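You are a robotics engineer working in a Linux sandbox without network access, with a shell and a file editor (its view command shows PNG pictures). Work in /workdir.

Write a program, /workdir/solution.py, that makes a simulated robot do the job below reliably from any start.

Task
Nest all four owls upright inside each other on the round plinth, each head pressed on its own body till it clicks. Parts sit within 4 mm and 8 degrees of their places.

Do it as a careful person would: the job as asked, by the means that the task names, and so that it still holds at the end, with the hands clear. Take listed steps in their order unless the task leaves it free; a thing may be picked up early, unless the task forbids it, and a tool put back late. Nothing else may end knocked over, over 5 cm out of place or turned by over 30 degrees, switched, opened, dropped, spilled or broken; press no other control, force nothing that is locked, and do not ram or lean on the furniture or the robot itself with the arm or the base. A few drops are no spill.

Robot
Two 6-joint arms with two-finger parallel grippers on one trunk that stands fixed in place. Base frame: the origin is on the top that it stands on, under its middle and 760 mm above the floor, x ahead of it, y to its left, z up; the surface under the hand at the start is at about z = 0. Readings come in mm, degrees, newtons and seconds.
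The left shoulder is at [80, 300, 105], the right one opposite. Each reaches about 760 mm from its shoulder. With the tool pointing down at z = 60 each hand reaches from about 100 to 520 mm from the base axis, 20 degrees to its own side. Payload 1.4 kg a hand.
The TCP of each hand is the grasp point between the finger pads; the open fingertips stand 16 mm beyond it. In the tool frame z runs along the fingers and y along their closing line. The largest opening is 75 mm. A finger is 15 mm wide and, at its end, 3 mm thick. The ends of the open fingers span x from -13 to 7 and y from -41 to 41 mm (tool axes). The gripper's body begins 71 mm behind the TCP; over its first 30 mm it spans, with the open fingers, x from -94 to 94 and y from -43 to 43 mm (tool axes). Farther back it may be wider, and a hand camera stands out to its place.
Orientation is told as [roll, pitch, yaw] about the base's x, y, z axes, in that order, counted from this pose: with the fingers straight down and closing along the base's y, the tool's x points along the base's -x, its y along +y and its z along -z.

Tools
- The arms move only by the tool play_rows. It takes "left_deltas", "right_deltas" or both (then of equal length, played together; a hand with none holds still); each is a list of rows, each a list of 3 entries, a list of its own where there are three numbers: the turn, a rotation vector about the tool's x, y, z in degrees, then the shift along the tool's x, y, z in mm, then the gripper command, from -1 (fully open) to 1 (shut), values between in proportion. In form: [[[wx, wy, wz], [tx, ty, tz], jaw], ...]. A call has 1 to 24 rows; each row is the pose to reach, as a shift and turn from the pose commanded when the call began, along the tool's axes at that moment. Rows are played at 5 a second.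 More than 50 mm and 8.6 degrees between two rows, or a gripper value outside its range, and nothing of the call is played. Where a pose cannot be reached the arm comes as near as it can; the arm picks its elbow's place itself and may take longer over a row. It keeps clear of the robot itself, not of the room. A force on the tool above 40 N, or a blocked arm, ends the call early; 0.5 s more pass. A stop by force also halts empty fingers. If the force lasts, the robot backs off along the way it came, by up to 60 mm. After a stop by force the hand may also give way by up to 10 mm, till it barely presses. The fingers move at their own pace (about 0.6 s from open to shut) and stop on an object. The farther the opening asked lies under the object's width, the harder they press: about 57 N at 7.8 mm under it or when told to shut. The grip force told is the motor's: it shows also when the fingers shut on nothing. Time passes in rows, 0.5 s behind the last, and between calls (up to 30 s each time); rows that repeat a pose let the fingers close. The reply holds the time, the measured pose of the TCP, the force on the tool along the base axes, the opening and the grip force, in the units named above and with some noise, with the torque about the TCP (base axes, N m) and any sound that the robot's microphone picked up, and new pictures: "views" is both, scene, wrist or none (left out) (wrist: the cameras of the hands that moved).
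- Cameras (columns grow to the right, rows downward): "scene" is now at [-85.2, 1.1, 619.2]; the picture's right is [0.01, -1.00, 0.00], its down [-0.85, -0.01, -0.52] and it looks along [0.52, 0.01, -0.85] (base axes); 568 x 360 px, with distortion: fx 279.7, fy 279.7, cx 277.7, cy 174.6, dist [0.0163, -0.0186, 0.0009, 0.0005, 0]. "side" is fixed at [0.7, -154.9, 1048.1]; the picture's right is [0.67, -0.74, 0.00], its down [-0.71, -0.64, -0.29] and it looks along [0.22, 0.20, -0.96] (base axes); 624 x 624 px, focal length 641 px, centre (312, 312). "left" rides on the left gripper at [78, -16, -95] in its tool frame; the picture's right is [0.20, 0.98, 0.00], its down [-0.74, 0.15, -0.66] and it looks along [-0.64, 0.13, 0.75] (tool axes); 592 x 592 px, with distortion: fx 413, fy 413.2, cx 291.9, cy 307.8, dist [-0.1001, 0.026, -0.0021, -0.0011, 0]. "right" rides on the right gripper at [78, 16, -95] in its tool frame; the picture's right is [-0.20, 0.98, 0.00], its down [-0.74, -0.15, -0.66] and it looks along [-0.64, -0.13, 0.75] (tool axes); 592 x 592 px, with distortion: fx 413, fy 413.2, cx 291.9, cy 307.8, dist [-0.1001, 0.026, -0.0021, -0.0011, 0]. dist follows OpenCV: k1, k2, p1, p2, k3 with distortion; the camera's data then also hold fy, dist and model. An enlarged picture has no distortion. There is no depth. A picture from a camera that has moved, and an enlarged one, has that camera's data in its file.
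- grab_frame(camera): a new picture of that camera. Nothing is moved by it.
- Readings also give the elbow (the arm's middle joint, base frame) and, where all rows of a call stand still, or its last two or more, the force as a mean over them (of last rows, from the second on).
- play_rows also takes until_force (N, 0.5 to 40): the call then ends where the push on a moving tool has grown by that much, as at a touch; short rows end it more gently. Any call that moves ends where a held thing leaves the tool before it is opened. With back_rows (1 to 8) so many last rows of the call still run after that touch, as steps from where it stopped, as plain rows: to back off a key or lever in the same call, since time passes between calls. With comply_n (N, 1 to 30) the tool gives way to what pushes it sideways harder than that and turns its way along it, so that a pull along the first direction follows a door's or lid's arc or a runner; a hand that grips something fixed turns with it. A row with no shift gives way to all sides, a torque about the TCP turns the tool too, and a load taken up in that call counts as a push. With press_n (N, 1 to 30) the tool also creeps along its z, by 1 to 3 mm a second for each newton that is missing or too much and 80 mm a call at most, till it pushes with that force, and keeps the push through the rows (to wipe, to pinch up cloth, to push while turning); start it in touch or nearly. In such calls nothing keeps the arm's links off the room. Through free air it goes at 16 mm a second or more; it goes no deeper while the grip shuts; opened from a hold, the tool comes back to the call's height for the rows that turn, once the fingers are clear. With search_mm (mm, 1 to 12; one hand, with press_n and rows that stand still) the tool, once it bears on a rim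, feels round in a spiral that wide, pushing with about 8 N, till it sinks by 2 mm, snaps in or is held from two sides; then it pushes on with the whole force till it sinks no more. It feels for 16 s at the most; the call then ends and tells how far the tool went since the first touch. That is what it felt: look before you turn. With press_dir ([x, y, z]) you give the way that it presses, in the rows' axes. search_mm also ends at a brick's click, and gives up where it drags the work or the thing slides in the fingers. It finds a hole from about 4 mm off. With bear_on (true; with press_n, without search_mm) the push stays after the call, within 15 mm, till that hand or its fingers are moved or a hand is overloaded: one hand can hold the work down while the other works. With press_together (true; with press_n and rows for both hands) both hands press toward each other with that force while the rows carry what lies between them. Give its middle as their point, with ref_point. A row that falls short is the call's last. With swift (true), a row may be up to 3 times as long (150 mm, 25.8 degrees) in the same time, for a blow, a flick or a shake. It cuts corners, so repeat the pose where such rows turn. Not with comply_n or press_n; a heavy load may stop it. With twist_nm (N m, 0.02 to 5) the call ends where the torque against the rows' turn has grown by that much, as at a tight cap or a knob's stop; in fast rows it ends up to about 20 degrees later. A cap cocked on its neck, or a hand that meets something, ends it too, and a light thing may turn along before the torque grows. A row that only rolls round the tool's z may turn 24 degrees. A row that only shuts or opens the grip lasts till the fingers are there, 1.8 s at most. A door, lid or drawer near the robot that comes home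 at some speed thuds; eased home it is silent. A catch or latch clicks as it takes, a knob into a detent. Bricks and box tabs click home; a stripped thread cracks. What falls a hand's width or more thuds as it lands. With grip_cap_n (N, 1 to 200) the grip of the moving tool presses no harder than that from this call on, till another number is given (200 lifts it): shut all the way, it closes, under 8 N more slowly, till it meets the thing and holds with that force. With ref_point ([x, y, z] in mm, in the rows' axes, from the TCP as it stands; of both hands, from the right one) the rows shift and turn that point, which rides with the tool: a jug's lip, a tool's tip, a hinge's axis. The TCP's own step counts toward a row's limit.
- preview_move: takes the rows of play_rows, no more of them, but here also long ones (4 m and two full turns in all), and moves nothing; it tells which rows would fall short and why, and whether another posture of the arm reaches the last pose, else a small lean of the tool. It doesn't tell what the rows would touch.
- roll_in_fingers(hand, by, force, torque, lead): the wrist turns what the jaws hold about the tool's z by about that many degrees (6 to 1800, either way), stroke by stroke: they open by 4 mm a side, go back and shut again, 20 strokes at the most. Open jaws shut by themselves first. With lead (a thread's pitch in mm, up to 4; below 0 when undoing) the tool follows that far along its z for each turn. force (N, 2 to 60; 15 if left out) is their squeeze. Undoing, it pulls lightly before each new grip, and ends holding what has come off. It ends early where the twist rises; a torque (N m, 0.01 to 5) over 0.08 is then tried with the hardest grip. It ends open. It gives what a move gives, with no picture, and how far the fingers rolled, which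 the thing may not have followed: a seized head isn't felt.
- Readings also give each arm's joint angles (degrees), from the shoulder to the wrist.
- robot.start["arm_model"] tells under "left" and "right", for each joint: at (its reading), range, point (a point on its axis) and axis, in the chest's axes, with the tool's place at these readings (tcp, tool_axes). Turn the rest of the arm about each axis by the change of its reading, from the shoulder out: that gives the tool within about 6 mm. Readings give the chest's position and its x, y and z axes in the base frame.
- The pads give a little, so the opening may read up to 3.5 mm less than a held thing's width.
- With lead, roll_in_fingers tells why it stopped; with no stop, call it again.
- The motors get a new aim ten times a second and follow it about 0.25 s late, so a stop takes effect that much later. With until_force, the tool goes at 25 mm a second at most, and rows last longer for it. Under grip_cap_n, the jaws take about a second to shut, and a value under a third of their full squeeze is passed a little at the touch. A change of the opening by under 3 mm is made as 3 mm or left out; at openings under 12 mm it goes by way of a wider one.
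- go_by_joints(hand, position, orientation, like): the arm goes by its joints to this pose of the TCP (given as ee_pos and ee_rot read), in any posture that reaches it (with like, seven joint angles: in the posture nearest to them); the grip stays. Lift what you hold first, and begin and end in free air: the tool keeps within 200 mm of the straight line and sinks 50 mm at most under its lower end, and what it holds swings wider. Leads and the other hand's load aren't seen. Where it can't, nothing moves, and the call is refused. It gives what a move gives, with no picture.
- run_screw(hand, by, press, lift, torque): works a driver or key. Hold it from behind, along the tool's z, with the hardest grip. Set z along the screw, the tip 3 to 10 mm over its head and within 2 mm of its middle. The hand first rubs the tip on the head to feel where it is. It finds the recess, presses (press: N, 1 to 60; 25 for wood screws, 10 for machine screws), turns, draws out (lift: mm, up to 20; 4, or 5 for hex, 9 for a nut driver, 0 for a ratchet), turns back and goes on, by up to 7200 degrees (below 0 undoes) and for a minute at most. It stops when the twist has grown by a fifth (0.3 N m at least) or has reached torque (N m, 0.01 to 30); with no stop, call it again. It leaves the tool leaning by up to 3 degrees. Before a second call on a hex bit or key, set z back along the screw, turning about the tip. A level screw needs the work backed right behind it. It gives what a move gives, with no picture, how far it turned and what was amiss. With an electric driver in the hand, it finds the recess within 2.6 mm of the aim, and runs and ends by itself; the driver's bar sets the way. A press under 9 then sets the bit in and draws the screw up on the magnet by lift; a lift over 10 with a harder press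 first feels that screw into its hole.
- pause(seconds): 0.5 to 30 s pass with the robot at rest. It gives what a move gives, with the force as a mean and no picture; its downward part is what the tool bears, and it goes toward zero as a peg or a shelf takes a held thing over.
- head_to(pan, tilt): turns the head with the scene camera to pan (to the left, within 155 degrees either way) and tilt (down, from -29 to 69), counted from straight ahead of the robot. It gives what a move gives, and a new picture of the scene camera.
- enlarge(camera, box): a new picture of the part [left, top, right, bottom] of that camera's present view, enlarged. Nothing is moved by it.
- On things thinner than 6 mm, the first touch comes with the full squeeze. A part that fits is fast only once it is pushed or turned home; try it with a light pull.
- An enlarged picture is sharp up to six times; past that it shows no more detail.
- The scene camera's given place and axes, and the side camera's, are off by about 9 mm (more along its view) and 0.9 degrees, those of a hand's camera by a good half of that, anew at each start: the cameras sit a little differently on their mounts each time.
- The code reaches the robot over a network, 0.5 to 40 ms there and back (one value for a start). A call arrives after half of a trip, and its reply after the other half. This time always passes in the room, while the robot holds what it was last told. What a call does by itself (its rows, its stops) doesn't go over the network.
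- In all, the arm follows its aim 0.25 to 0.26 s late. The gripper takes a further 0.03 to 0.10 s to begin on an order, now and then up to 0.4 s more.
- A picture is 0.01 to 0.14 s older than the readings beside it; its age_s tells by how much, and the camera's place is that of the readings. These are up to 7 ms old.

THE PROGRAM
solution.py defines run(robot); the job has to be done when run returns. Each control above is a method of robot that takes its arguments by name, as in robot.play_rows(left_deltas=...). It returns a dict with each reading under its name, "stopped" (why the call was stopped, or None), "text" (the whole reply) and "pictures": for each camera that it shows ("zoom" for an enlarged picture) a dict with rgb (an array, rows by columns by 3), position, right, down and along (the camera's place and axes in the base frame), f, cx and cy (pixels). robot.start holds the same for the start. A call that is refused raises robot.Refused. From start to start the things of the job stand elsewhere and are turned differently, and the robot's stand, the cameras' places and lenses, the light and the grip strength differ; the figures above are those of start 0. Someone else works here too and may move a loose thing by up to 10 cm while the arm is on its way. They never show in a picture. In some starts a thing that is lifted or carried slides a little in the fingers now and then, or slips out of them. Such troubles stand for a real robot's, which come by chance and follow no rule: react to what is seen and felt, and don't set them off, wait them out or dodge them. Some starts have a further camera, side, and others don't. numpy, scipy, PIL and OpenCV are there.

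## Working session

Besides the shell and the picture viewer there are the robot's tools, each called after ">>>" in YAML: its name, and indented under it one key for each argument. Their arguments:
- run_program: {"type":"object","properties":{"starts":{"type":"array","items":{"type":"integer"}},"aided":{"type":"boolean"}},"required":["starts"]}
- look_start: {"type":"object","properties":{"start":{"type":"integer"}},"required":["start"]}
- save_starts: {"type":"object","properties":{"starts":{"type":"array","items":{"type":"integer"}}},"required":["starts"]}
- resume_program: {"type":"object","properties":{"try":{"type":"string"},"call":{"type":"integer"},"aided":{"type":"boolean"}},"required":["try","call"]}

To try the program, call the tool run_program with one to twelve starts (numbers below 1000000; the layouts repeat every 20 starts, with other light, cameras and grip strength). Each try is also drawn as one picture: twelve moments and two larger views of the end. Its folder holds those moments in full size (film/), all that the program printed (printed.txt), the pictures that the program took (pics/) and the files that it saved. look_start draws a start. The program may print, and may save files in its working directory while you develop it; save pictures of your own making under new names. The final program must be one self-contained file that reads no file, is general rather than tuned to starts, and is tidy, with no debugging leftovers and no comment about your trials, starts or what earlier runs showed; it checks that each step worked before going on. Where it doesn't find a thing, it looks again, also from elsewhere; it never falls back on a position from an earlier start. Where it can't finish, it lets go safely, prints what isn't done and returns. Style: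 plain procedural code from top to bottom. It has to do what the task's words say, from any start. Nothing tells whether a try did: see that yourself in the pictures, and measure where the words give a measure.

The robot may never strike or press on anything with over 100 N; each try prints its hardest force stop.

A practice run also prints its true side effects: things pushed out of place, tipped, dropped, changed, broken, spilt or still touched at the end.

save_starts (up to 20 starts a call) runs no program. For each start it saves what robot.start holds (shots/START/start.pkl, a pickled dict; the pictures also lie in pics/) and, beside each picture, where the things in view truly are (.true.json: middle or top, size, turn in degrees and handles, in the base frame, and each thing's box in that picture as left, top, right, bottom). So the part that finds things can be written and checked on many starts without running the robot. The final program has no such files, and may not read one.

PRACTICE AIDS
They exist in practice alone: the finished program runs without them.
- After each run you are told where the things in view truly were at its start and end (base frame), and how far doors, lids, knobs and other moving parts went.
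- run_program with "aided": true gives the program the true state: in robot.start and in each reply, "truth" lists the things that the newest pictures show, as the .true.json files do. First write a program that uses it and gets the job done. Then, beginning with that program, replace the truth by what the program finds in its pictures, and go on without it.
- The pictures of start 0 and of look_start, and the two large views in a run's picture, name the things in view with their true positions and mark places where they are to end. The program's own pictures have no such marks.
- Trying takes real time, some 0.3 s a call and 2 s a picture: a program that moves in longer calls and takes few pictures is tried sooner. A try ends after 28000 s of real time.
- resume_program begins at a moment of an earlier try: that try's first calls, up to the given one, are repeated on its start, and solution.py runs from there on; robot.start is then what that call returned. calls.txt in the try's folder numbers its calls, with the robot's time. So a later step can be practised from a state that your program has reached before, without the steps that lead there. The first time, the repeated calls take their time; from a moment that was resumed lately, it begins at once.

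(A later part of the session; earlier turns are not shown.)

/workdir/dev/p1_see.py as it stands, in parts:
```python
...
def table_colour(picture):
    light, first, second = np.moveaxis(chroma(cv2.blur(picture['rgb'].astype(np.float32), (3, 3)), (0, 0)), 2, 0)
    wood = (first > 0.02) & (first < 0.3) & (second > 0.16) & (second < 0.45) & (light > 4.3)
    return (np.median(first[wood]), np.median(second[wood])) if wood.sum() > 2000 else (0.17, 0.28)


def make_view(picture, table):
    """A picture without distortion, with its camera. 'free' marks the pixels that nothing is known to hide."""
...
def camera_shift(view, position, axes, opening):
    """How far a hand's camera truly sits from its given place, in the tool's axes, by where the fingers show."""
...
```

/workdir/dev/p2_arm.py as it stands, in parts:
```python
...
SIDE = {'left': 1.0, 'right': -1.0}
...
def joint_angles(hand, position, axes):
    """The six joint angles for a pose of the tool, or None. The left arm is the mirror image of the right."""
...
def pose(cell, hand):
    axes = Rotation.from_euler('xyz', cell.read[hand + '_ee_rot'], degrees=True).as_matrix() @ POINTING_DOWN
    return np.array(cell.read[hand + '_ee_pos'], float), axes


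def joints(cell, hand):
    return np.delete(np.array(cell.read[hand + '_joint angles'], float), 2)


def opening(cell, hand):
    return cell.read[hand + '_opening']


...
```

```bash
cd /workdir; ls runs/002_start0/pics runs/003_start0/pics | head -60; sed -n 120,260p runs/007_start0/printed.txt
```

```text
runs/002_start0/pics:
000_left.json
000_left.png
000_right.json
000_right.png
000_scene.json
000_scene.png
000_side.json
000_side.png
001_scene.json
001_scene.png
002_zoom.json
002_zoom.png
003_scene.json
003_scene.png
004_zoom.json
004_zoom.png
005_zoom.json
005_zoom.png
006_zoom.json
006_zoom.png
007_zoom.json
007_zoom.png
008_zoom.json
008_zoom.png
009_zoom.json
009_zoom.png

runs/003_start0/pics:
000_left.json
000_left.png
000_right.json
000_right.png
000_scene.json
000_scene.png
000_side.json
000_side.png
006_right.json
006_right.png
009_scene.json
009_scene.png
010_zoom.json
010_zoom.png
011_zoom.json
011_zoom.png
012_zoom.json
012_zoom.png
013_zoom.json
013_zoom.png
014_scene.json
014_scene.png
016_right.json
016_right.png
017_zoom.json
017_zoom.png
020_right.json
020_right.png
021_zoom.json
021_zoom.png
024_right.json
approach l t 99.2 [200.8 155.6 113.8] err [ 0.7 -0.4  2.1] [-0.3  0.1  0.1] F [-0.2, -1.4, 1.4] open 56.0 0.1  []
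    small owl head [204.3 146.6  27.5] [-0.043  0.027  0.999] 0.89
approach l t 100.3 [199.8 150.7  74.3] err [0.1 0.5 2.3] [-0.1  0.3 -0. ] F [0.3, -0.3, 1.1] open 56.0 0.0  []
    small owl head [202.7 145.7  28.1] [-0.032  0.014  0.999] 0.8
approach l t 103.4 [199.8 149.   37.5] err [-1.9  3.1 -3.1] [ 0.4  0.5 -0.5] F [1.0, 1.1, -1.2] open 56.0 0.0  []
    small owl head [204.3 144.3  25. ] [0.029 0.016 0.999] 0.57
grip l t 105.0 [199.8 148.9  37.5] err [-1.9  3.  -3.1] [ 0.3  0.5 -0.2] F [0.8, -0.5, 0.2] open 34.4 26.7  []
lift l t 106.1 [201.6 147.3 108.3] err [-0.1  1.4 -2.3] [ 0.2  0.4 -0.3] F [0.4, 0.3, -1.9] open 34.4 26.7  []
    small owl head [209.2 142.   92.1] [0.099 0.092 0.991] 0.41
in hand [-3.1  1.5 18.3] [-0.337  0.148 -0.93 ]
over 107 l t 108.6 [289.6  16.8 139.8] err [-1.5  2.2  0. ] [-0.1  0.3 -0. ] F [-1.4, 2.8, -0.9] open 34.4 26.7  []
    small owl head [299.1  11.3 123.4] [ 0.023 -0.003  1.   ] 0.41
    large owl body [ 3.009e+02 -1.000e-01  4.180e+01] [-0.  0.  1.] 0.73
   foot above table 100.6 off [-2.2 11.4 -0. ] angle 1.3 in hand [-4.   1.4 19.3]
over 82 l t 111.5 [291.3   6.8 119.1] err [-0.   1.8 -4.8] [ 0.5 -0.2  0.2] F [0.2, 0.2, -1.5] open 34.4 26.9  []
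    small owl head [301.    2.2 103.3] [ 0.034 -0.01   0.999] 0.41
    large owl body [3.022e+02 3.000e-01 4.120e+01] [ 0.005 -0.002  1.   ] 0.76
   foot above table 81.1 off [-2.   2.2  0. ] angle 1.8 in hand [-3.4  1.8 18.7]
over 75 l t 114.5 [292.2   5.2 113.5] err [-1.   0.6 -1.8] [0.2 0.4 0.2] F [0.4, -2.0, 0.1] open 34.4 26.9  []
    small owl head [301.3   1.4  98.7] [ 0.05  -0.114  0.992] 0.47
    large owl body [302.2   1.   41.2] [ 0.005 -0.006  1.   ] 0.72
   foot above table 76.6 off [-2.   2.6  0. ] angle 6.7 in hand [-2.3  1.8 17.6]
over 52 l t 116.0 [299.7   2.8 109. ] err [ 6.  -2.9 19.1] [-1.2 -2.7  0.4] F [0.2, -1.3, 8.3] open 34.8 26.6  []
    small owl head [308.8  -2.7  96.7] [-0.002 -0.155  0.988] 0.48
    large owl body [302.6   1.5  42.4] [-0.007  0.003  1.   ] 0.71
   foot above table 73.5 off [ 6.5 -1.7  0. ] angle 9.1 in hand [-2.3  1.8 17.6]
open l t 117.0 [296.4   2.8  99.2] err [ 2.7 -2.9  9.3] [-0.6 -1.2 -0.1] F [0.3, 0.0, 1.7] open 45.6 0.1  []
TRUTH placed [('large body', [301.0, 10.0, 37.0], 0), ('medium body', [301.0, 9.0, 37.0], 0), ('small body', [301.0, 8.0, 37.0], 0), ('baby owl', [305.0, 16.0, 64.0], 56), ('large head', [257.0, 287.0, 34.0], 16), ('medium head', [282.0, 110.0, 26.0], 12), ('small head', [399.0, 10.0, 18.0], 90), ('plinth', [300.0, 10.0, 9.0], 0), ('sugar blid', [530.0, 80.0, 76.0], 0), ('sugar bowl', [530.0, 80.0, 33.0], 0)]
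    small owl head [304.9   4.6  74.6] [-0.013  0.015  1.   ] 0.02
above l t 122.0 [303.6   6.3 113.9] err [-1.7  1.   2. ] [-0.2 -0.1  0.3] F [-2.6, 3.0, -1.4] open 0.0 0.0  []
press 6 l t 122.7 [304.7   5.3 111.9] err [-0.6 -0.1  6. ] [-0.4 -0.3  0.3] F [-1.1, 0.1, 2.1] open 0.0 0.1  []
press 9 l t 123.4 [304.3   5.8 108.3] err [-1.   0.4  5.4] [-0.4 -0.3  0.3] F [-0.2, -0.9, 0.9] open 0.0 0.1  []
press 12 l t 124.1 [304.3   5.8 104.6] err [-1.   0.4  4.7] [-0.3 -0.2  0.3] F [-1.8, 1.7, -0.3] open 0.0 0.0  []
press 15 l t 124.8 [304.    6.  102.2] err [-1.2  0.6  5.3] [-0.3 -0.2  0.3] F [-0.3, -1.2, 1.1] open 0.0 0.0  []
press 18 l t 125.5 [303.8   5.9  98.9] err [-1.4  0.5  5. ] [-0.3 -0.2  0.3] F [-0.2, 0.1, -0.5] open 0.0 0.0  []
press 21 l t 126.2 [304.9   5.   98.1] err [-0.3 -0.4  7.2] [-0.6 -0.5  0.3] F [2.0, -1.0, 1.5] open 0.0 0.0  []
press 24 l t 127.0 [305.6   3.   97. ] err [ 0.4 -2.5  9.1] [-1.  -0.6  0.2] F [0.0, -0.4, 1.6] open 0.0 0.1  []
press 27 l t 127.7 [305.6   0.9  95.8] err [ 0.4 -4.6 10.9] [-1.5 -0.6  0.1] F [-0.3, -1.1, 4.9] open 0.0 0.1  []
press 30 l t 128.5 [ 3.054e+02 -2.000e-01  9.140e+01] err [ 0.2 -5.7  9.5] [-1.9 -0.6  0. ] F [0.8, -0.3, 2.9] open 0.0 0.1  []
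press 33 l t 129.2 [305.4   1.   85.6] err [ 0.2 -4.5  6.7] [-1.4 -0.5  0.1] F [1.2, -0.1, 1.1] open 0.0 0.0  []
press 36 l t 129.9 [3.061e+02 2.000e-01 8.300e+01] err [ 1.  -5.3  7.1] [-1.4 -0.5  0.1] F [0.3, -1.0, 1.5] open 0.0 0.0  []
press 39 l t 130.6 [306.9  -0.5  80.7] err [ 1.8 -6.   7.8] [-1.7 -0.8  0.1] F [0.7, -1.0, 1.0] open 0.0 0.2  []
TRUTH pressed [('large body', [301.0, 10.0, 37.0], 0), ('medium body', [300.0, 10.0, 37.0], 0), ('small body', [300.0, 11.0, 37.0], 0), ('baby owl', [300.0, 19.0, 64.0], 47), ('large head', [257.0, 288.0, 34.0], 16), ('medium head', [282.0, 110.0, 26.0], 12), ('small head', [276.0, 247.0, 18.0], 91), ('plinth', [300.0, 10.0, 9.0], 0), ('sugar blid', [530.0, 80.0, 76.0], 0), ('sugar bowl', [530.0, 80.0, 33.0], 0)]
===== medium owl head
approach l t 134.4 [278.4 110.9 113.9] err [-1.5 -0.9  3.2] [ 0.1 -0.1 -0.1] F [1.5, -1.0, 1.3] open 67.2 0.0  []
    medium owl head [285.  102.8  28.2] [ 0.161 -0.08   0.984] 0.61
approach l t 136.2 [291.4 101.1  72.1] err [-0.4  0.8 -0.4] [ 0.2 -0.4  0.3] F [-3.0, 1.1, -1.1] open 67.2 0.1  []
    medium owl head [283.7 104.3  26.9] [ 0.183 -0.039  0.982] 0.45
approach l t 139.3 [283.7 105.   35.5] err [ 1.7 -1.7 -2.1] [ 0.2 -0.1  0.1] F [0.5, -1.1, -0.6] open 67.2 0.1  []
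    medium owl head [283.4 102.7  22.8] [ 0.227 -0.051  0.973] 0.43
grip l t 140.9 [283.7 105.   35.6] err [ 1.7 -1.7 -2. ] [ 0.1 -0.   0. ] F [0.2, -0.7, -0.4] open 45.2 27.3  []
lift l t 142.0 [280.6 107.7 100.7] err [-1.4  1.  -6.9] [ 0.6  0.6 -0.1] F [-0.7, 0.0, -1.6] open 45.2 27.8  []
    medium owl head [281.  106.4  87.9] [ 0.245 -0.034  0.969] 0.39
in hand [ 0.6  0.4 12.9] [-0.337  0.044 -0.94 ]
over 121 l t 144.1 [297.8   6.  159.7] err [-1.9  3.4 -0.8] [ 0.2  0.5 -0.3] F [-0.8, 2.1, -2.4] open 45.2 27.7  []
    medium owl head [301.6   4.6 146.9] [0.028 0.079 0.997] 0.38
    large owl body [3.035e+02 2.000e-01 4.110e+01] [-0.008  0.007  1.   ] 0.75
   foot above table 119.9 off [-1.9  2.2 -0. ] angle 4.6 in hand [ 0.9  1.5 13.3]
over 96 l t 147.1 [298.1   1.7 135.7] err [-0.6  0.9 -0.9] [ 0.2  0.3 -0. ] F [0.8, -0.5, -0.1] open 45.2 27.5  []
    medium owl head [301.    1.3 124.8] [-0.032 -0.034  0.999] 0.41
    large owl body [3.02e+02 3.00e-01 4.10e+01] [-0.003  0.009  1.   ] 0.81
   foot above table 97.9 off [-0.2  1.2 -0. ] angle 3.0 in hand [ 1.1  0.7 11.2]
over 89 l t 150.0 [299.8   1.9 128.3] err [-0.6 -0.3 -6.3] [0.7 0.4 0.3] F [-0.8, -1.1, -0.4] open 45.2 26.6  []
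    medium owl head [301.5   1.3 118.1] [-0.015 -0.024  1.   ] 0.46
    large owl body [303.4   1.1  40.8] [-0.006  0.011  1.   ] 0.79
   foot above table 91.4 off [-1.3  0.1 -0. ] angle 2.1 in hand [ 1.6  0.2 10.2]
over 55 l t 151.6 [302.5   2.5 111.3] err [ 0.3 -0.4 13. ] [-0.2 -1.3  0. ] F [-0.4, -0.2, 5.9] open 45.2 28.0  []
    medium owl head [303.7   1.6 102.2] [-0.02 -0.    1.  ] 0.43
    large owl body [302.7   1.4  40.1] [-0.005  0.008  1.   ] 0.84
   foot above table 76.1 off [ 1.6 -0.1  0. ] angle 1.0 in hand [ 1.6  0.2 10.2]
open l t 152.6 [300.6   2.7 101.4] err [-1.6 -0.2  3.1] [-0.  -0.4 -0.1] F [-0.3, -0.3, 1.0] open 57.2 0.1  []
TRUTH placed [('large body', [301.0, 10.0, 37.0], 0), ('medium body', [300.0, 10.0, 37.0], 0), ('small body', [300.0, 9.0, 37.0], 0), ('baby owl', [302.0, 17.0, 64.0], 54), ('large head', [257.0, 288.0, 34.0], 16), ('medium head', [308.0, 9.0, 87.0], 26), ('small head', [276.0, 247.0, 18.0], 91), ('plinth', [300.0, 10.0, 9.0], 0), ('sugar blid', [530.0, 80.0, 76.0], 0), ('sugar bowl', [530.0, 80.0, 33.0], 0)]
    medium owl head [309.9  -0.6  90.8] [ 0.22  -0.348  0.911] 0.65
above l t 159.1 [314.6  -7.8 130.5] err [-0.9 -1.1 -1. ] [ 0.1 -0.3  0.4] F [0.6, -1.7, 1.0] open 0.0 43.6  []
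press 6 l t 159.9 [315.7 -10.5 128.8] err [ 0.2 -3.7  3.3] [-0.5 -0.8  0.2] F [-0.9, 0.5, 1.6] open 0.0 44.2  []
press 9 l t 160.6 [316.9 -11.  128.5] err [ 1.3 -4.2  6. ] [-0.8 -0.9  0.2] F [0.3, -1.7, 3.4] open 0.0 43.7  []
press 12 l t 161.3 [318.6 -14.2 128. ] err [ 3.  -7.3  8.5] [-1.7 -1.3  0. ] F [0.9, -1.3, 4.1] open 0.0 44.2  []
press 15 l t 162.0 [316.1 -11.5 120. ] err [ 0.5 -4.6  3.5] [-0.9 -0.7  0.1] F [-0.1, 0.1, 0.6] open 0.0 44.1  []
press 18 l t 162.7 [316.6 -10.  118.5] err [ 1.  -3.1  5. ] [-0.7 -0.5  0. ] F [0.6, -0.6, 1.0] open 0.0 43.6  []
press 21 l t 163.4 [314.8  -8.8 114.3] err [-0.8 -1.8  3.8] [-0.4 -0.2  0. ] F [0.6, -1.4, 0.3] open 0.0 44.2  []
press 24 l t 164.1 [315.7  -9.3 113.1] err [ 0.1 -2.3  5.6] [-0.5 -0.3  0. ] F [-0.5, -1.1, 0.7] open 0.0 43.9  []
press 27 l t 164.8 [315.5  -9.  109.8] err [-0.2 -2.   5.3] [-0.4 -0.3  0. ] F [-0.6, 0.1, 0.9] open 0.0 43.9  []
press 30 l t 165.5 [316.  -10.1 106.9] err [ 0.3 -3.   5.4] [-0.6 -0.4  0. ] F [0.0, -0.4, 0.6] open 0.0 43.7  []
press 33 l t 166.3 [316.3 -10.4 103.7] err [ 0.6 -3.3  5.2] [-0.7 -0.5  0. ] F [1.2, -2.0, 1.7] open 0.0 44.1  []
press 36 l t 167.0 [317.  -11.1 102. ] err [ 1.3 -4.   6.5] [-0.9 -0.7  0. ] F [-0.4, -0.5, 1.7] open 0.0 44.3  []
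press 39 l t 167.7 [317.5 -11.4  98.8] err [ 1.8 -4.3  6.3] [-1.1 -0.8  0. ] F [-0.2, 0.1, 1.3] open 0.0 44.4  []
TRUTH pressed [('large body', [301.0, 10.0, 37.0], 0), ('medium body', [300.0, 10.0, 37.0], 0), ('small body', [300.0, 9.0, 37.0], 0), ('baby owl', [300.0, 16.0, 64.0], 41), ('large head', [257.0, 288.0, 34.0], 16), ('medium head', [286.0, 2.0, 85.0], 51), ('small head', [276.0, 247.0, 18.0], 91), ('plinth', [300.0, 10.0, 9.0], 0), ('sugar blid', [530.0, 80.0, 76.0], 0), ('sugar bowl', [530.0, 80.0, 33.0], 0)]
===== large owl head
approach l t 173.0 [253.3 285.4 115.8] err [-0.9 -1.8  0.1] [ 0.   0.3 -0.5] F [2.3, -0.9, 1.2] open 74.8 0.1  []
    large owl head [260.3 288.5  34.5] [ 0.261 -0.017  0.965] 0.79
approach l t 174.0 [267.5 287.2  74.5] err [-1.9 -2.5 -0.9] [-0.2 -0.3 -0.3] F [-2.1, -0.8, -0.7] open 74.8 0.2  []
    large owl head [257.2 288.4  32. ] [0.264 0.007 0.964] 0.65
approach l t 177.1 [257.9 289.6  38. ] err [-11.1  -2.8   1. ] [-0.8  2.5 -0.6] F [-1.5, -0.1, 1.8] open 74.8 0.1  []
    large owl head [257.2 291.2  28.8] [ 0.336 -0.014  0.942] 0.43
grip l t 178.7 [260.9 290.   37.7] err [-8.1 -2.4  0.7] [-0.6  1.7 -0.4] F [-2.3, 0.5, 0.8] open 56.8 25.9  []
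lift l t 179.8 [268.6 290.7 101. ] err [-0.4 -1.7 -6. ] [-0.5  0.8 -0.2] F [-0.4, -0.8, -0.8] open 56.8 25.8  []
    large owl head [266.8 290.2  91.9] [0.333 0.002 0.943] 0.4
in hand [ 2.5 -0.5  9. ] [-0.401  0.005 -0.916]
over 135 l t 183.3 [300.3   6.9 174.7] err [-1.8  3.  -1.3] [ 0.4  0.4 -0.1] F [-1.5, 2.2, -2.7] open 56.8 25.5  []
    large owl head [301.3   5.6 164.6] [-0.019  0.015  1.   ] 0.43
    large owl body [305.2   0.7  42.1] [-0.018  0.001  1.   ] 0.41
   foot above table 131.6 off [-1.7  4.4 -0. ] angle 0.8 in hand [ 2.6 -0.1  9.9]
over 110 l t 186.2 [301.8   1.6 150.8] err [ 3.2 -1.7 -1.4] [-0.2  0.   0.2] F [1.0, 0.7, 0.7] open 56.8 25.6  []
    large owl head [302.3   1.  141. ] [-0.008  0.011  1.   ] 0.48
    large owl body [303.1   0.6  44.1] [-0.039  0.019  0.999] 0.62
   foot above table 105.8 off [ 2.2 -1.2  0.1] angle 1.8 in hand [ 3.1 -0.1  9.4]
over 103 l t 188.5 [298.6   2.5 147.9] err [-0.2  0.3 -5. ] [ 0.7  0.6 -0.2] F [1.2, -0.5, -0.4] open 56.8 25.5  []
    large owl head [299.5   1.5 138.2] [-0.038  0.034  0.999] 0.5
    large owl body [303.7  -0.   42. ] [-0.021  0.001  1.   ] 0.67
   foot above table 105.3 off [-1.7  0.5 -0. ] angle 2.1 in hand [ 2.8 -0.3  9.4]
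over 58 l t 190.8 [304.   -9.6 123.8] err [  1.9 -10.1  18. ] [-3.7 -1.5 -0.2] F [-1.6, 0.7, 5.1] open 56.4 27.8  []
    large owl head [305.8 -11.1 114.4] [ 0.148 -0.094  0.984] 0.48
    large owl body [305.2   2.3  40.7] [-0.026 -0.008  1.   ] 0.77
   foot above table 83.3 off [ -2.1 -10.4  -0.1] angle 11.2 in hand [ 2.8 -0.3  9.4]
open l t 191.7 [303.3  -5.9 111.7] err [ 1.2 -6.4  5.9] [-1.6 -0.6 -0.3] F [0.4, 0.0, 0.9] open 67.6 0.0  []
TRUTH placed [('large body', [301.0, 10.0, 37.0], 0), ('medium body', [301.0, 10.0, 37.0], 0), ('small body', [302.0, 11.0, 37.0], 0), ('baby owl', [301.0, 14.0, 64.0], 20), ('large head', [382.0, -20.0, 27.0], 158), ('medium head', [292.0, -1.0, 82.0], 57), ('small head', [284.0, 249.0, 18.0], 90), ('plinth', [300.0, 10.0, 9.0], 0), ('sugar blid', [530.0, 80.0, 76.0], 0), ('sugar bowl', [530.0, 80.0, 33.0], 0)]
    large owl head [302.2   2.6  75. ] [ 0.025 -0.069  0.997] 0.1
above l t 198.3 [301.2   2.4 124.4] err [-3.6  0.   1.6] [0.  0.  0.2] F [-0.9, 1.3, -0.5] open 0.0 0.1  []
press 6 l t 199.0 [303.6  -0.8 123.3] err [-1.3 -3.2  6.5] [-0.7 -0.5  0.2] F [0.9, -1.2, 2.7] open 0.0 0.1  []
press 9 l t 199.7 [3.055e+02 1.000e-01 1.225e+02] err [ 0.5 -2.3  8.7] [-0.8 -0.7  0.3] F [1.0, -0.1, 4.7] open 0.0 0.0  []
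press 12 l t 200.4 [306.9   0.8 122.1] err [ 1.9 -1.6 11.3] [-1.1 -1.1  0.3] F [0.7, -0.9, 3.7] open 0.0 0.1  []
press 15 l t 201.1 [308.    1.3 121.3] err [ 2.9 -1.1 13.5] [-0.9 -1.6  0.5] F [2.0, -0.4, 6.1] open 0.0 0.1  []
press 18 l t 201.8 [310.9   3.6 112.5] err [5.7 1.2 7.7] [-0.1 -1.5  0.7] F [0.6, 0.6, 2.1] open 0.0 0.1  []
press 21 l t 202.6 [310.2   4.2 106.6] err [5.  1.8 4.8] [-0.1 -1.3  0.6] F [1.2, 0.0, 0.8] open 0.0 0.0  []
press 24 l t 203.3 [309.9   4.3 104.2] err [4.6 2.  5.4] [-0.1 -1.3  0.6] F [0.4, -0.6, 2.2] open 0.0 0.0  []
press 27 l t 204.0 [310.2   3.9 101.5] err [4.9 1.6 5.7] [-0.1 -1.3  0.5] F [0.1, 0.9, 1.6] open 0.0 0.1  []
press 30 l t 204.7 [310.7   3.3  99.3] err [5.3 1.  6.5] [-0.2 -1.4  0.5] F [0.9, 0.9, 1.1] open 0.0 0.2  []
press 33 l t 205.4 [311.3   2.   96.3] err [ 5.8 -0.3  6.5] [-0.5 -1.7  0.5] F [0.7, 0.1, 1.2] open 0.0 0.1  []
press 36 l t 206.1 [313.2   0.6  94.9] err [ 7.7 -1.7  8.1] [-0.8 -2.   0.6] F [1.2, 0.1, 1.4] open 0.0 0.0  []
press 39 l t 206.8 [315.2  -1.1  93.3] err [ 9.6 -3.4  9.5] [-1.2 -2.6  0.6] F [-0.3, 1.3, 1.1] open 0.0 0.1  []
TRUTH pressed [('large body', [300.0, 11.0, 37.0], 0), ('medium body', [299.0, 11.0, 37.0], 0), ('small body', [299.0, 10.0, 37.0], 0), ('baby owl', [298.0, 9.0, 47.0], 1), ('large head', [376.0, -31.0, 27.0], 180), ('medium head', [301.0, 12.0, 82.0], 12), ('small head', [284.0, 249.0, 18.0], 90), ('plinth', [300.0, 10.0, 9.0], 0), ('sugar blid', [530.0, 80.0, 76.0], 0), ('sugar bowl', [530.0, 80.0, 33.0], 0)]
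```

```bash
cd /workdir; mkdir -p /tmp/w; python dev/mont.py /tmp/w/m.png 3 0.7 runs/002_start0/pics/00[4-9]_zoom.png; python dev/mont.py /tmp/w/m2.png 4 0.6 runs/007_start0/v00[1-8].png runs/007_start0/v02[5-9].png runs/007_start0/v03[0-2].png; cat dev/mont.py; cat runs/007_start0/calls.txt | head -20
```

```text
import sys
from PIL import Image
def mont(files,out,cols=3,scale=1.0):
    ims=[Image.open(f) if isinstance(f,str) else Image.fromarray(f) for f in files]
    ims=[i.resize((int(i.width*scale),int(i.height*scale)),Image.LANCZOS) for i in ims] if scale!=1 else ims
    w=max(i.width for i in ims); rows=[ims[k:k+cols] for k in range(0,len(ims),cols)]
    W=Image.new('RGB',(w*min(cols,len(ims)),sum(max(i.height for i in r) for r in rows)));y=0
    for r in rows:
        for k,i in enumerate(r): W.paste(i,(k*w,y))
        y+=max(i.height for i in r)
    W.save(out)
if __name__=='__main__':
    mont(sys.argv[4:],sys.argv[1],int(sys.argv[2]),float(sys.argv[3]))
1 2.8 s play_rows
2 4.7 s play_rows
3 6.2 s play_rows
4 7.1 s play_rows
5 7.1 s enlarge
6 8.4 s play_rows
7 8.4 s enlarge
8 9.5 s play_rows
9 10.2 s play_rows
10 10.9 s play_rows
11 11.6 s play_rows
12 11.6 s enlarge
13 13.2 s play_rows
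14 14.3 s play_rows
15 14.3 s enlarge
16 15.1 s play_rows
17 17.3 s play_rows
18 17.3 s enlarge
19 18.4 s play_rows
20 19.1 s play_rows
```

View /tmp/w/m.png

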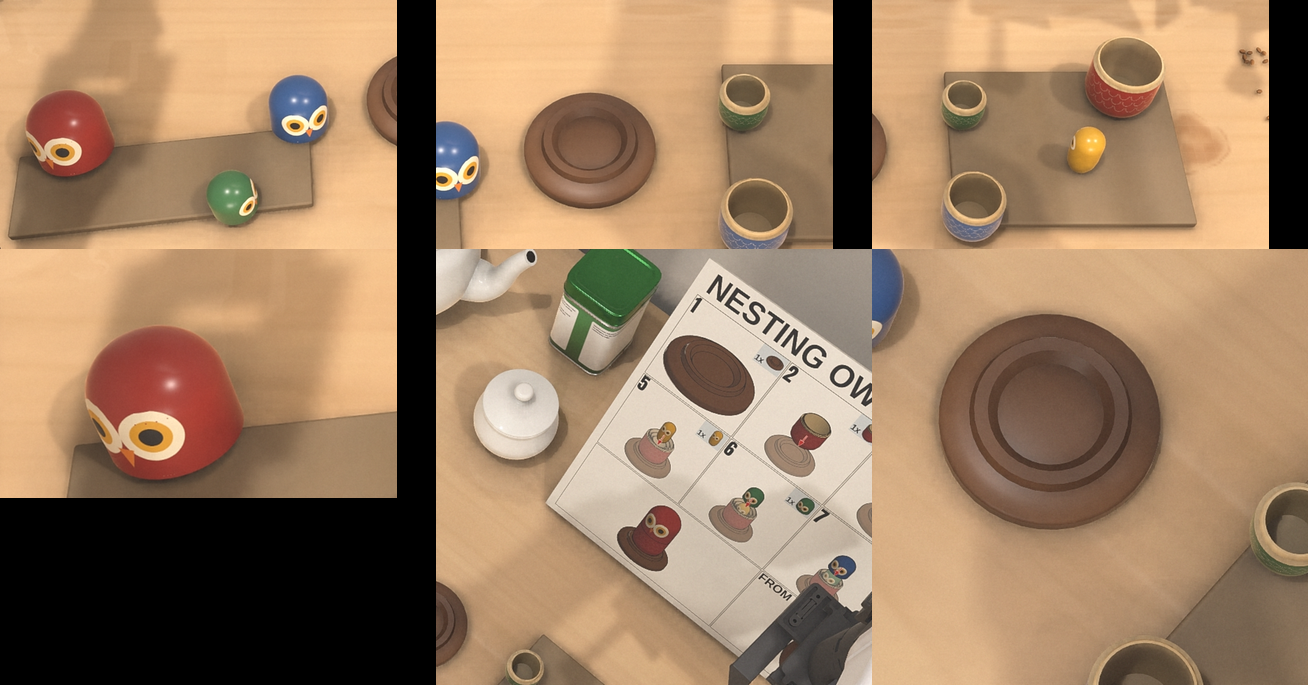

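View /tmp/w/m2.png

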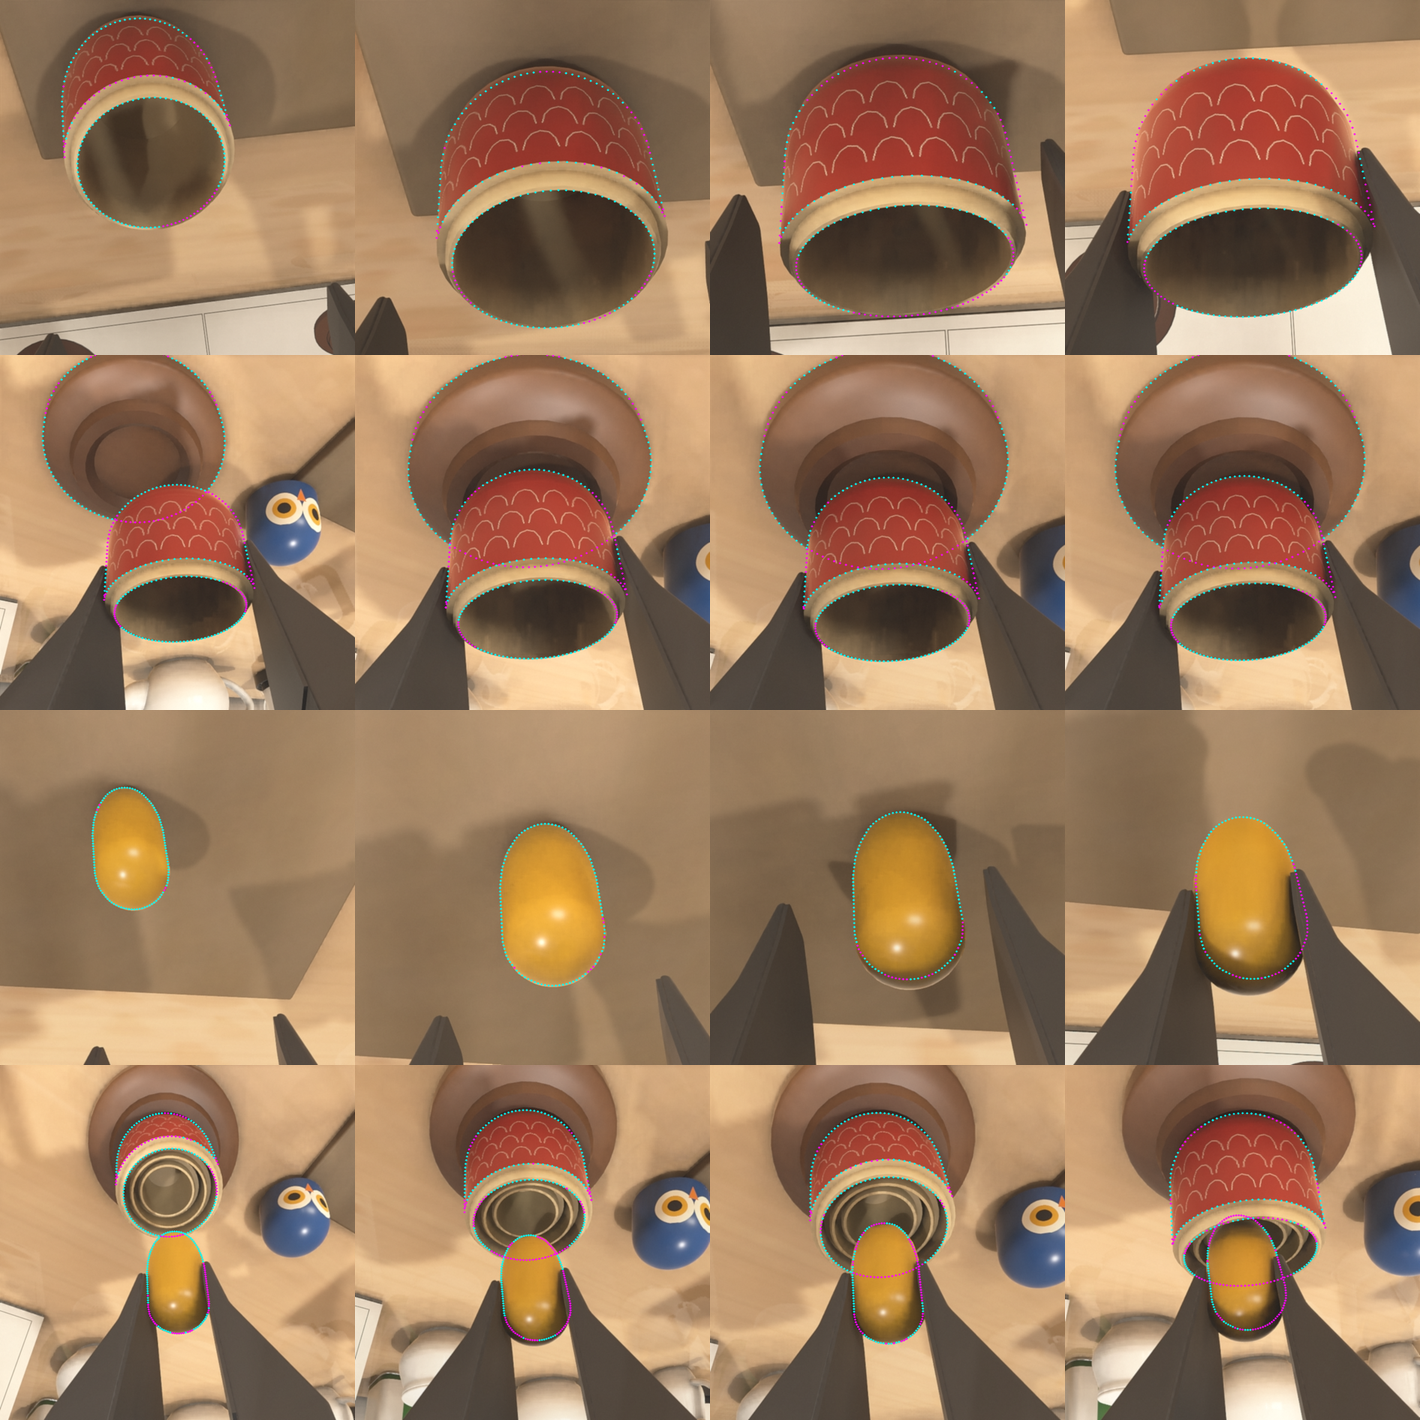

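```bash
cd /workdir; ls runs/003_start0/pics/*.png | tr '\n' ' '; python dev/mont.py /tmp/w/m.png 3 0.9 runs/003_start0/pics/01[0-3]_zoom.png runs/003_start0/pics/009_scene.png runs/003_start0/pics/014_scene.png
```

```text
runs/003_start0/pics/000_left.png runs/003_start0/pics/000_right.png runs/003_start0/pics/000_scene.png runs/003_start0/pics/000_side.png runs/003_start0/pics/006_right.png runs/003_start0/pics/009_scene.png runs/003_start0/pics/010_zoom.png runs/003_start0/pics/011_zoom.png runs/003_start0/pics/012_zoom.png runs/003_start0/pics/013_zoom.png runs/003_start0/pics/014_scene.png runs/003_start0/pics/016_right.png runs/003_start0/pics/017_zoom.png runs/003_start0/pics/020_right.png runs/003_start0/pics/021_zoom.png runs/003_start0/pics/024_right.png runs/003_start0/pics/025_zoom.png runs/003_start0/pics/029_zoom.png runs/003_start0/pics/030_zoom.png 
```

View /tmp/w/m.png

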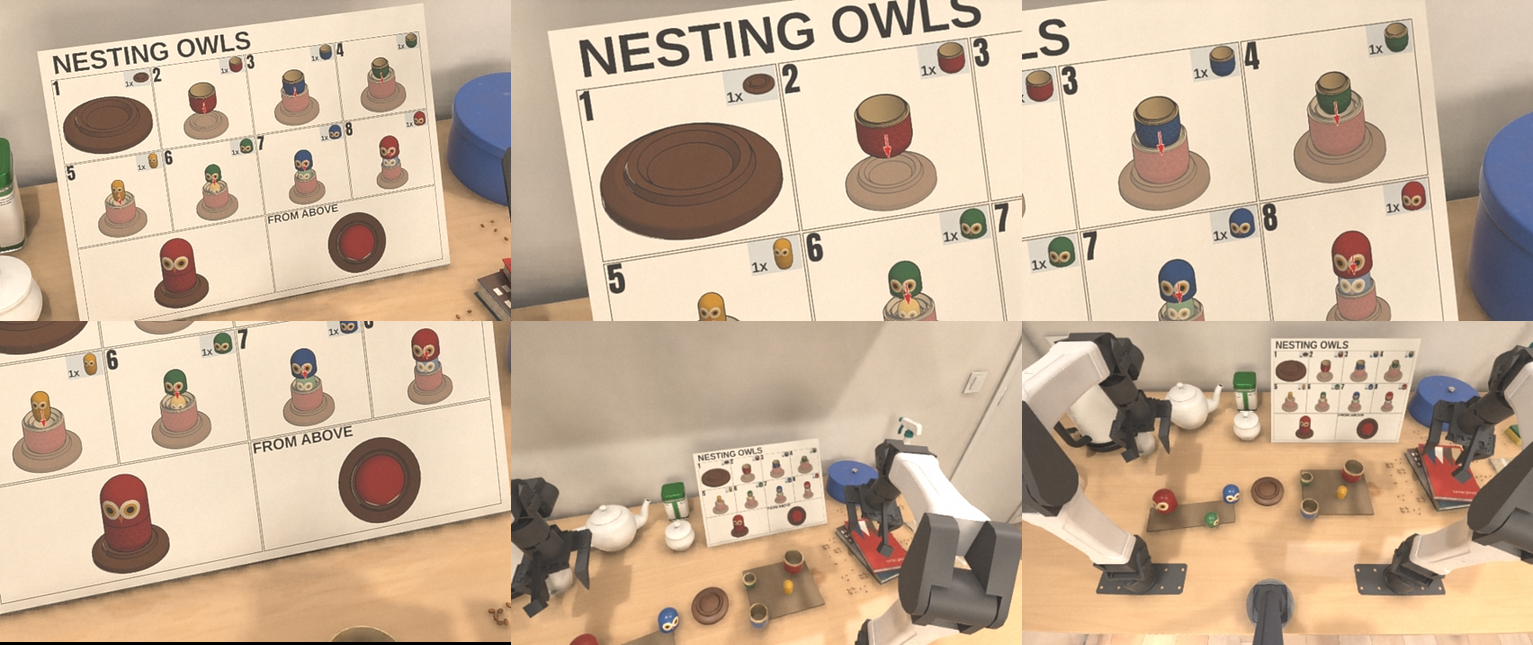

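```bash
cd /workdir/dev; cat > /tmp/w/c1.py <<'E'
import pickle,numpy as np
G={};exec(open('p1_see.py').read()+open('p2_arm.py').read(),G);globals().update(G)
np.set_printoptions(precision=2,suppress=True,linewidth=200)
w=0
for s in range(20):
    r=pickle.load(open(f'../shots/{s}/start.pkl','rb'));c=SimpleNamespace(read=r)
    for h in SIDE:
        p,R=pose(c,h);q=joints(c,h);w=max(w,np.abs(joint_angles(h,p,R)-q).max())
    v=[camera_shift(make_view(r['pictures'][h],table_colour(r['pictures'][h])),*pose(c,h),opening(c,h)) for h in SIDE]
    print(s,r['chest position'],[(a.round(1),round(b,2)) for a,b in v],pose(c,'left')[0],pose(c,'right')[0])
print(w,[k for k in r if k!='pictures'])
L=pickle.load(open('../runs/007_start0/log.pkl','rb'))
for t,r in L[1:40]:
    if 'hand' in r:
        c=SimpleNamespace(read=r['state']);p,R=pose(c,r['hand']);z=r['pictures']['zoom']
        print(R.T@(z['position']-p),R.T@z['along'],z['rgb'].shape,round(z['f']),z['cx'],z['cy'],[k for k in r if k not in('state','hand','shift','table')])
print(L[4][1]['text'])
E
python /tmp/w/c1.py; grep -l go_by_joints ../runs/*/calls.txt; grep -h -i -m3 "reach" ../runs/00[5689]*/printed.txt | cut -c1-300 | head
```

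```text
0 [0.1, -0.0, 105.0] [(array([-11.4,   0.9,  15.5]), np.float64(0.85)), (array([-3.8, -0.3, -2. ]), np.float64(0.99))] [397.3 295.1 123.1] [ 399.2 -296.6  126. ]
1 [-0.1, 0.1, 105.0] [(array([ 2.3, -4.6, -0.1]), np.float64(0.87)), (array([ 0.6, -3.2, -7.7]), np.float64(0.87))] [394.3 295.7 114.6] [ 396.9 -296.   119.7]
2 [-0.1, -0.0, 105.1] [(array([ 6.8, -4.8, -2.1]), np.float64(0.85)), (array([ 1.1, -4.3,  3.8]), np.float64(0.83))] [395.1 296.6 117.1] [ 396.8 -295.7  120.8]
3 [0.1, -0.1, 105.1] [(array([  4.1, -10.1,   5.6]), np.float64(0.95)), (array([-4. , -0.8,  7.4]), np.float64(0.84))] [397.8 295.2 119.7] [ 397.  -296.1  120. ]
4 [0.1, -0.1, 105.2] [(array([-4.4,  3.9, 10.3]), np.float64(0.79)), (array([ 5.1,  2.8, -4.5]), np.float64(0.68))] [397.6 296.6 120.1] [ 394.5 -296.   125.5]
5 [0.2, -0.1, 104.9] [(array([-0.8,  0.9,  4.4]), np.float64(0.94)), (array([ 1.8, -0.2, -0.9]), np.float64(0.96))] [396.7 295.7 127.1] [ 399.9 -295.5  126.7]
6 [0.0, 0.1, 105.1] [(array([-0.3,  1.1,  6.9]), np.float64(0.95)), (array([0.4, 1. , 0.7]), np.float64(0.91))] [397.9 295.4 117.3] [ 397.9 -295.3  119.6]
7 [0.1, -0.1, 105.1] [(array([ 6.7, -2.2, -3.9]), np.float64(0.91)), (array([ 6.6, -2.4,  0.1]), np.float64(0.94))] [398.3 295.8 108. ] [ 398.  -296.1  131.3]
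8 [0.1, -0.1, 105.0] [(array([ 2.1, -0.8,  5. ]), np.float64(0.92)), (array([ 2.1,  0.3, -4. ]), np.float64(0.76))] [394.5 296.1 117.7] [ 397.  -295.3  120. ]
9 [-0.1, -0.1, 105.1] [(array([-0.6,  1.9,  5.5]), np.float64(0.98)), (array([5.6, 0.8, 0.1]), np.float64(0.89))] [396.9 295.6 124.2] [ 396.1 -296.4  121.7]
10 [0.1, 0.1, 105.0] [(array([ 2.9, -0.1, -2. ]), np.float64(0.77)), (array([ 0.8, -1.5,  1.3]), np.float64(0.88))] [385.8 221.2 136.6] [ 191.9 -627.   118.6]
11 [-0.3, 0.1, 104.9] [(array([ 3.1, -0.1,  5.1]), np.float64(0.96)), (array([-1.2,  0.2, -4.8]), np.float64(0.97))] [396.  295.9 114.5] [ 396.8 -296.   119.8]
12 [-0.1, -0.0, 105.2] [(array([-6.4,  4.3, 12. ]), np.float64(0.83)), (array([-4.4, -0.7,  7.5]), np.float64(0.85))] [384.  221.8 140.3] [ 398.5 -296.   119.4]
13 [-0.0, 0.1, 104.8] [(array([13.1, -7.4, -1.8]), np.float64(0.92)), (array([ 6.7, -0.9,  4.9]), np.float64(0.93))] [397.  295.8 114.9] [ 396.9 -295.9  120. ]
14 [0.0, -0.1, 104.9] [(array([ 1.6, -0. ,  2.6]), np.float64(0.83)), (array([ 6. , -1.3, -1.6]), np.float64(0.96))] [394.  295.6 117.5] [ 396.8 -295.8  121.1]
15 [-0.0, -0.0, 105.1] [(array([-1.6, -2.1,  9.1]), np.float64(0.96)), (array([ 1.3, -0.1, -0.3]), np.float64(0.97))] [396.4 295.8 114.7] [ 396.8 -296.   120.2]
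16 [-0.0, -0.1, 104.9] [(array([-7.8,  6. ,  9.8]), np.float64(0.95)), (array([-12.6,  -1.4,  10.8]), np.float64(0.92))] [395.9 296.  115.4] [ 396.5 -295.6  120.3]
17 [-0.2, -0.1, 104.8] [(array([-1.4,  0.9,  7.3]), np.float64(0.91)), (array([ 8.9,  7.5, -4.7]), np.float64(0.78))] [397.4 295.8 118.8] [ 397.5 -295.7  120.2]
18 [0.1, -0.2, 105.0] [(array([-1.8,  0.3, 10.2]), np.float64(0.94)), (array([-0.7, -4.4,  2.5]), np.float64(0.97))] [395.3 296.  118.9] [ 395.8 -296.2  124.2]
19 [0.0, 0.0, 104.9] [(array([ 3.2, -4.6, -1.2]), np.float64(0.9)), (array([ 6.1, -1.2, -3.7]), np.float64(0.86))] [397.5 297.1 117.2] [ 396.9 -296.4  120.1]
0.15357324304625308 ['stopped', 'text', 'clock', 'left_ee_pos', 'left_ee_rot', 'left_wrist_force', 'left_wrist_torque', 'left_opening', 'left_grasp_force', 'left_joint angles', 'left_elbow', 'right_ee_pos', 'right_ee_rot', 'right_wrist_force', 'right_wrist_torque', 'right_opening', 'right_grasp_force', 'right_joint angles', 'right_elbow', 'chest position', 'chest axes', 'head pan, tilt', 'arm_model']
[ 77.77  16.07 -95.07] [-0.64 -0.13  0.75] (592, 592, 3) 803 321.0 655.7 ['stopped', 'text', '1.94 times; it has an f, cx and cy of its own', 'truth', 'pictures']
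[ 78.36  15.96 -94.83] [-0.64 -0.13  0.75] (592, 592, 3) 940 321.5 611.9 ['stopped', 'text', '2.28 times; it has an f, cx and cy of its own', 'truth', 'pictures']
[ 78.19  16.23 -95.06] [-0.64 -0.13  0.75] (592, 592, 3) 882 305.2 433.8 ['stopped', 'text', '2.13 times; it has an f, cx and cy of its own', 'truth', 'pictures']
[ 77.98  16.03 -95.2 ] [-0.64 -0.13  0.75] (592, 592, 3) 881 303.0 437.1 ['stopped', 'text', '2.13 times; it has an f, cx and cy of its own', 'truth', 'pictures']
[ 77.9   16.03 -95.  ] [-0.64 -0.13  0.75] (592, 592, 3) 533 294.9 423.5 ['stopped', 'text', '1.29 times; it has an f, cx and cy of its own', 'truth', 'pictures']
[ 78.34  15.82 -94.91] [-0.64 -0.13  0.75] (592, 592, 3) 642 296.7 440.5 ['stopped', 'text', '1.55 times; it has an f, cx and cy of its own', 'truth', 'pictures']
[ 78.14  15.82 -95.23] [-0.64 -0.14  0.75] (592, 592, 3) 624 296.6 446.6 ['stopped', 'text', '1.51 times; it has an f, cx and cy of its own', 'truth', 'pictures']
[ 78.1   16.15 -94.88] [-0.64 -0.13  0.75] (592, 592, 3) 626 298.3 444.5 ['stopped', 'text', '1.52 times; it has an f, cx and cy of its own', 'truth', 'pictures']
[ 78.37  16.4  -94.96] [-0.64 -0.13  0.75] (592, 592, 3) 735 299.6 579.8 ['stopped', 'text', '1.78 times; it has an f, cx and cy of its own', 'truth', 'pictures']
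[ 78.1   16.37 -94.9 ] [-0.64 -0.13  0.75] (592, 592, 3) 884 328.1 722.2 ['stopped', 'text', '2.14 times; it has an f, cx and cy of its own', 'truth', 'pictures']
clock: 7.1
left_ee_pos: [249.3, 300.3, 263.5]
left_ee_rot: [0.2, -44.8, 0.1]
left_wrist_force: [0.1, -0.8, 1.0]
left_wrist_torque: [0.02, 0.01, 0.0]
left_opening: 75.2
left_grasp_force: 0.1
left_joint angles: [0.2, -39.4, 0.0, 105.0, 69.5, 90.4, 0.2]
left_elbow: [-87.1, 301.1, 308.9]
right_ee_pos: [345.6, -237.1, 129.4]
right_ee_rot: [0.3, -18.2, 12.6]
right_wrist_force: [2.2, 0.4, 2.8]
right_wrist_torque: [0.02, 0.04, 0.04]
right_opening: 75.2
right_grasp_force: 0.2
right_joint angles: [12.2, -2.7, 0.0, 105.9, 58.7, 89.6, -0.3]
right_elbow: [67.0, -298.0, 369.0]
right joints allow a turn about the tool's z of: [120.0, -120.0]
chest position: [0.1, -0.0, 105.0]
chest axes: [[1.0, 0.0, 0.0], [0.0, 1.0, 0.0], [0.0, 0.0, 1.0]]
head pan, tilt: [0.8, 58.7]
../runs/003_start0/calls.txt
../runs/004_start5/calls.txt
../runs/005_start5/calls.txt
../runs/006_start0/calls.txt
../runs/006_start11/calls.txt
```

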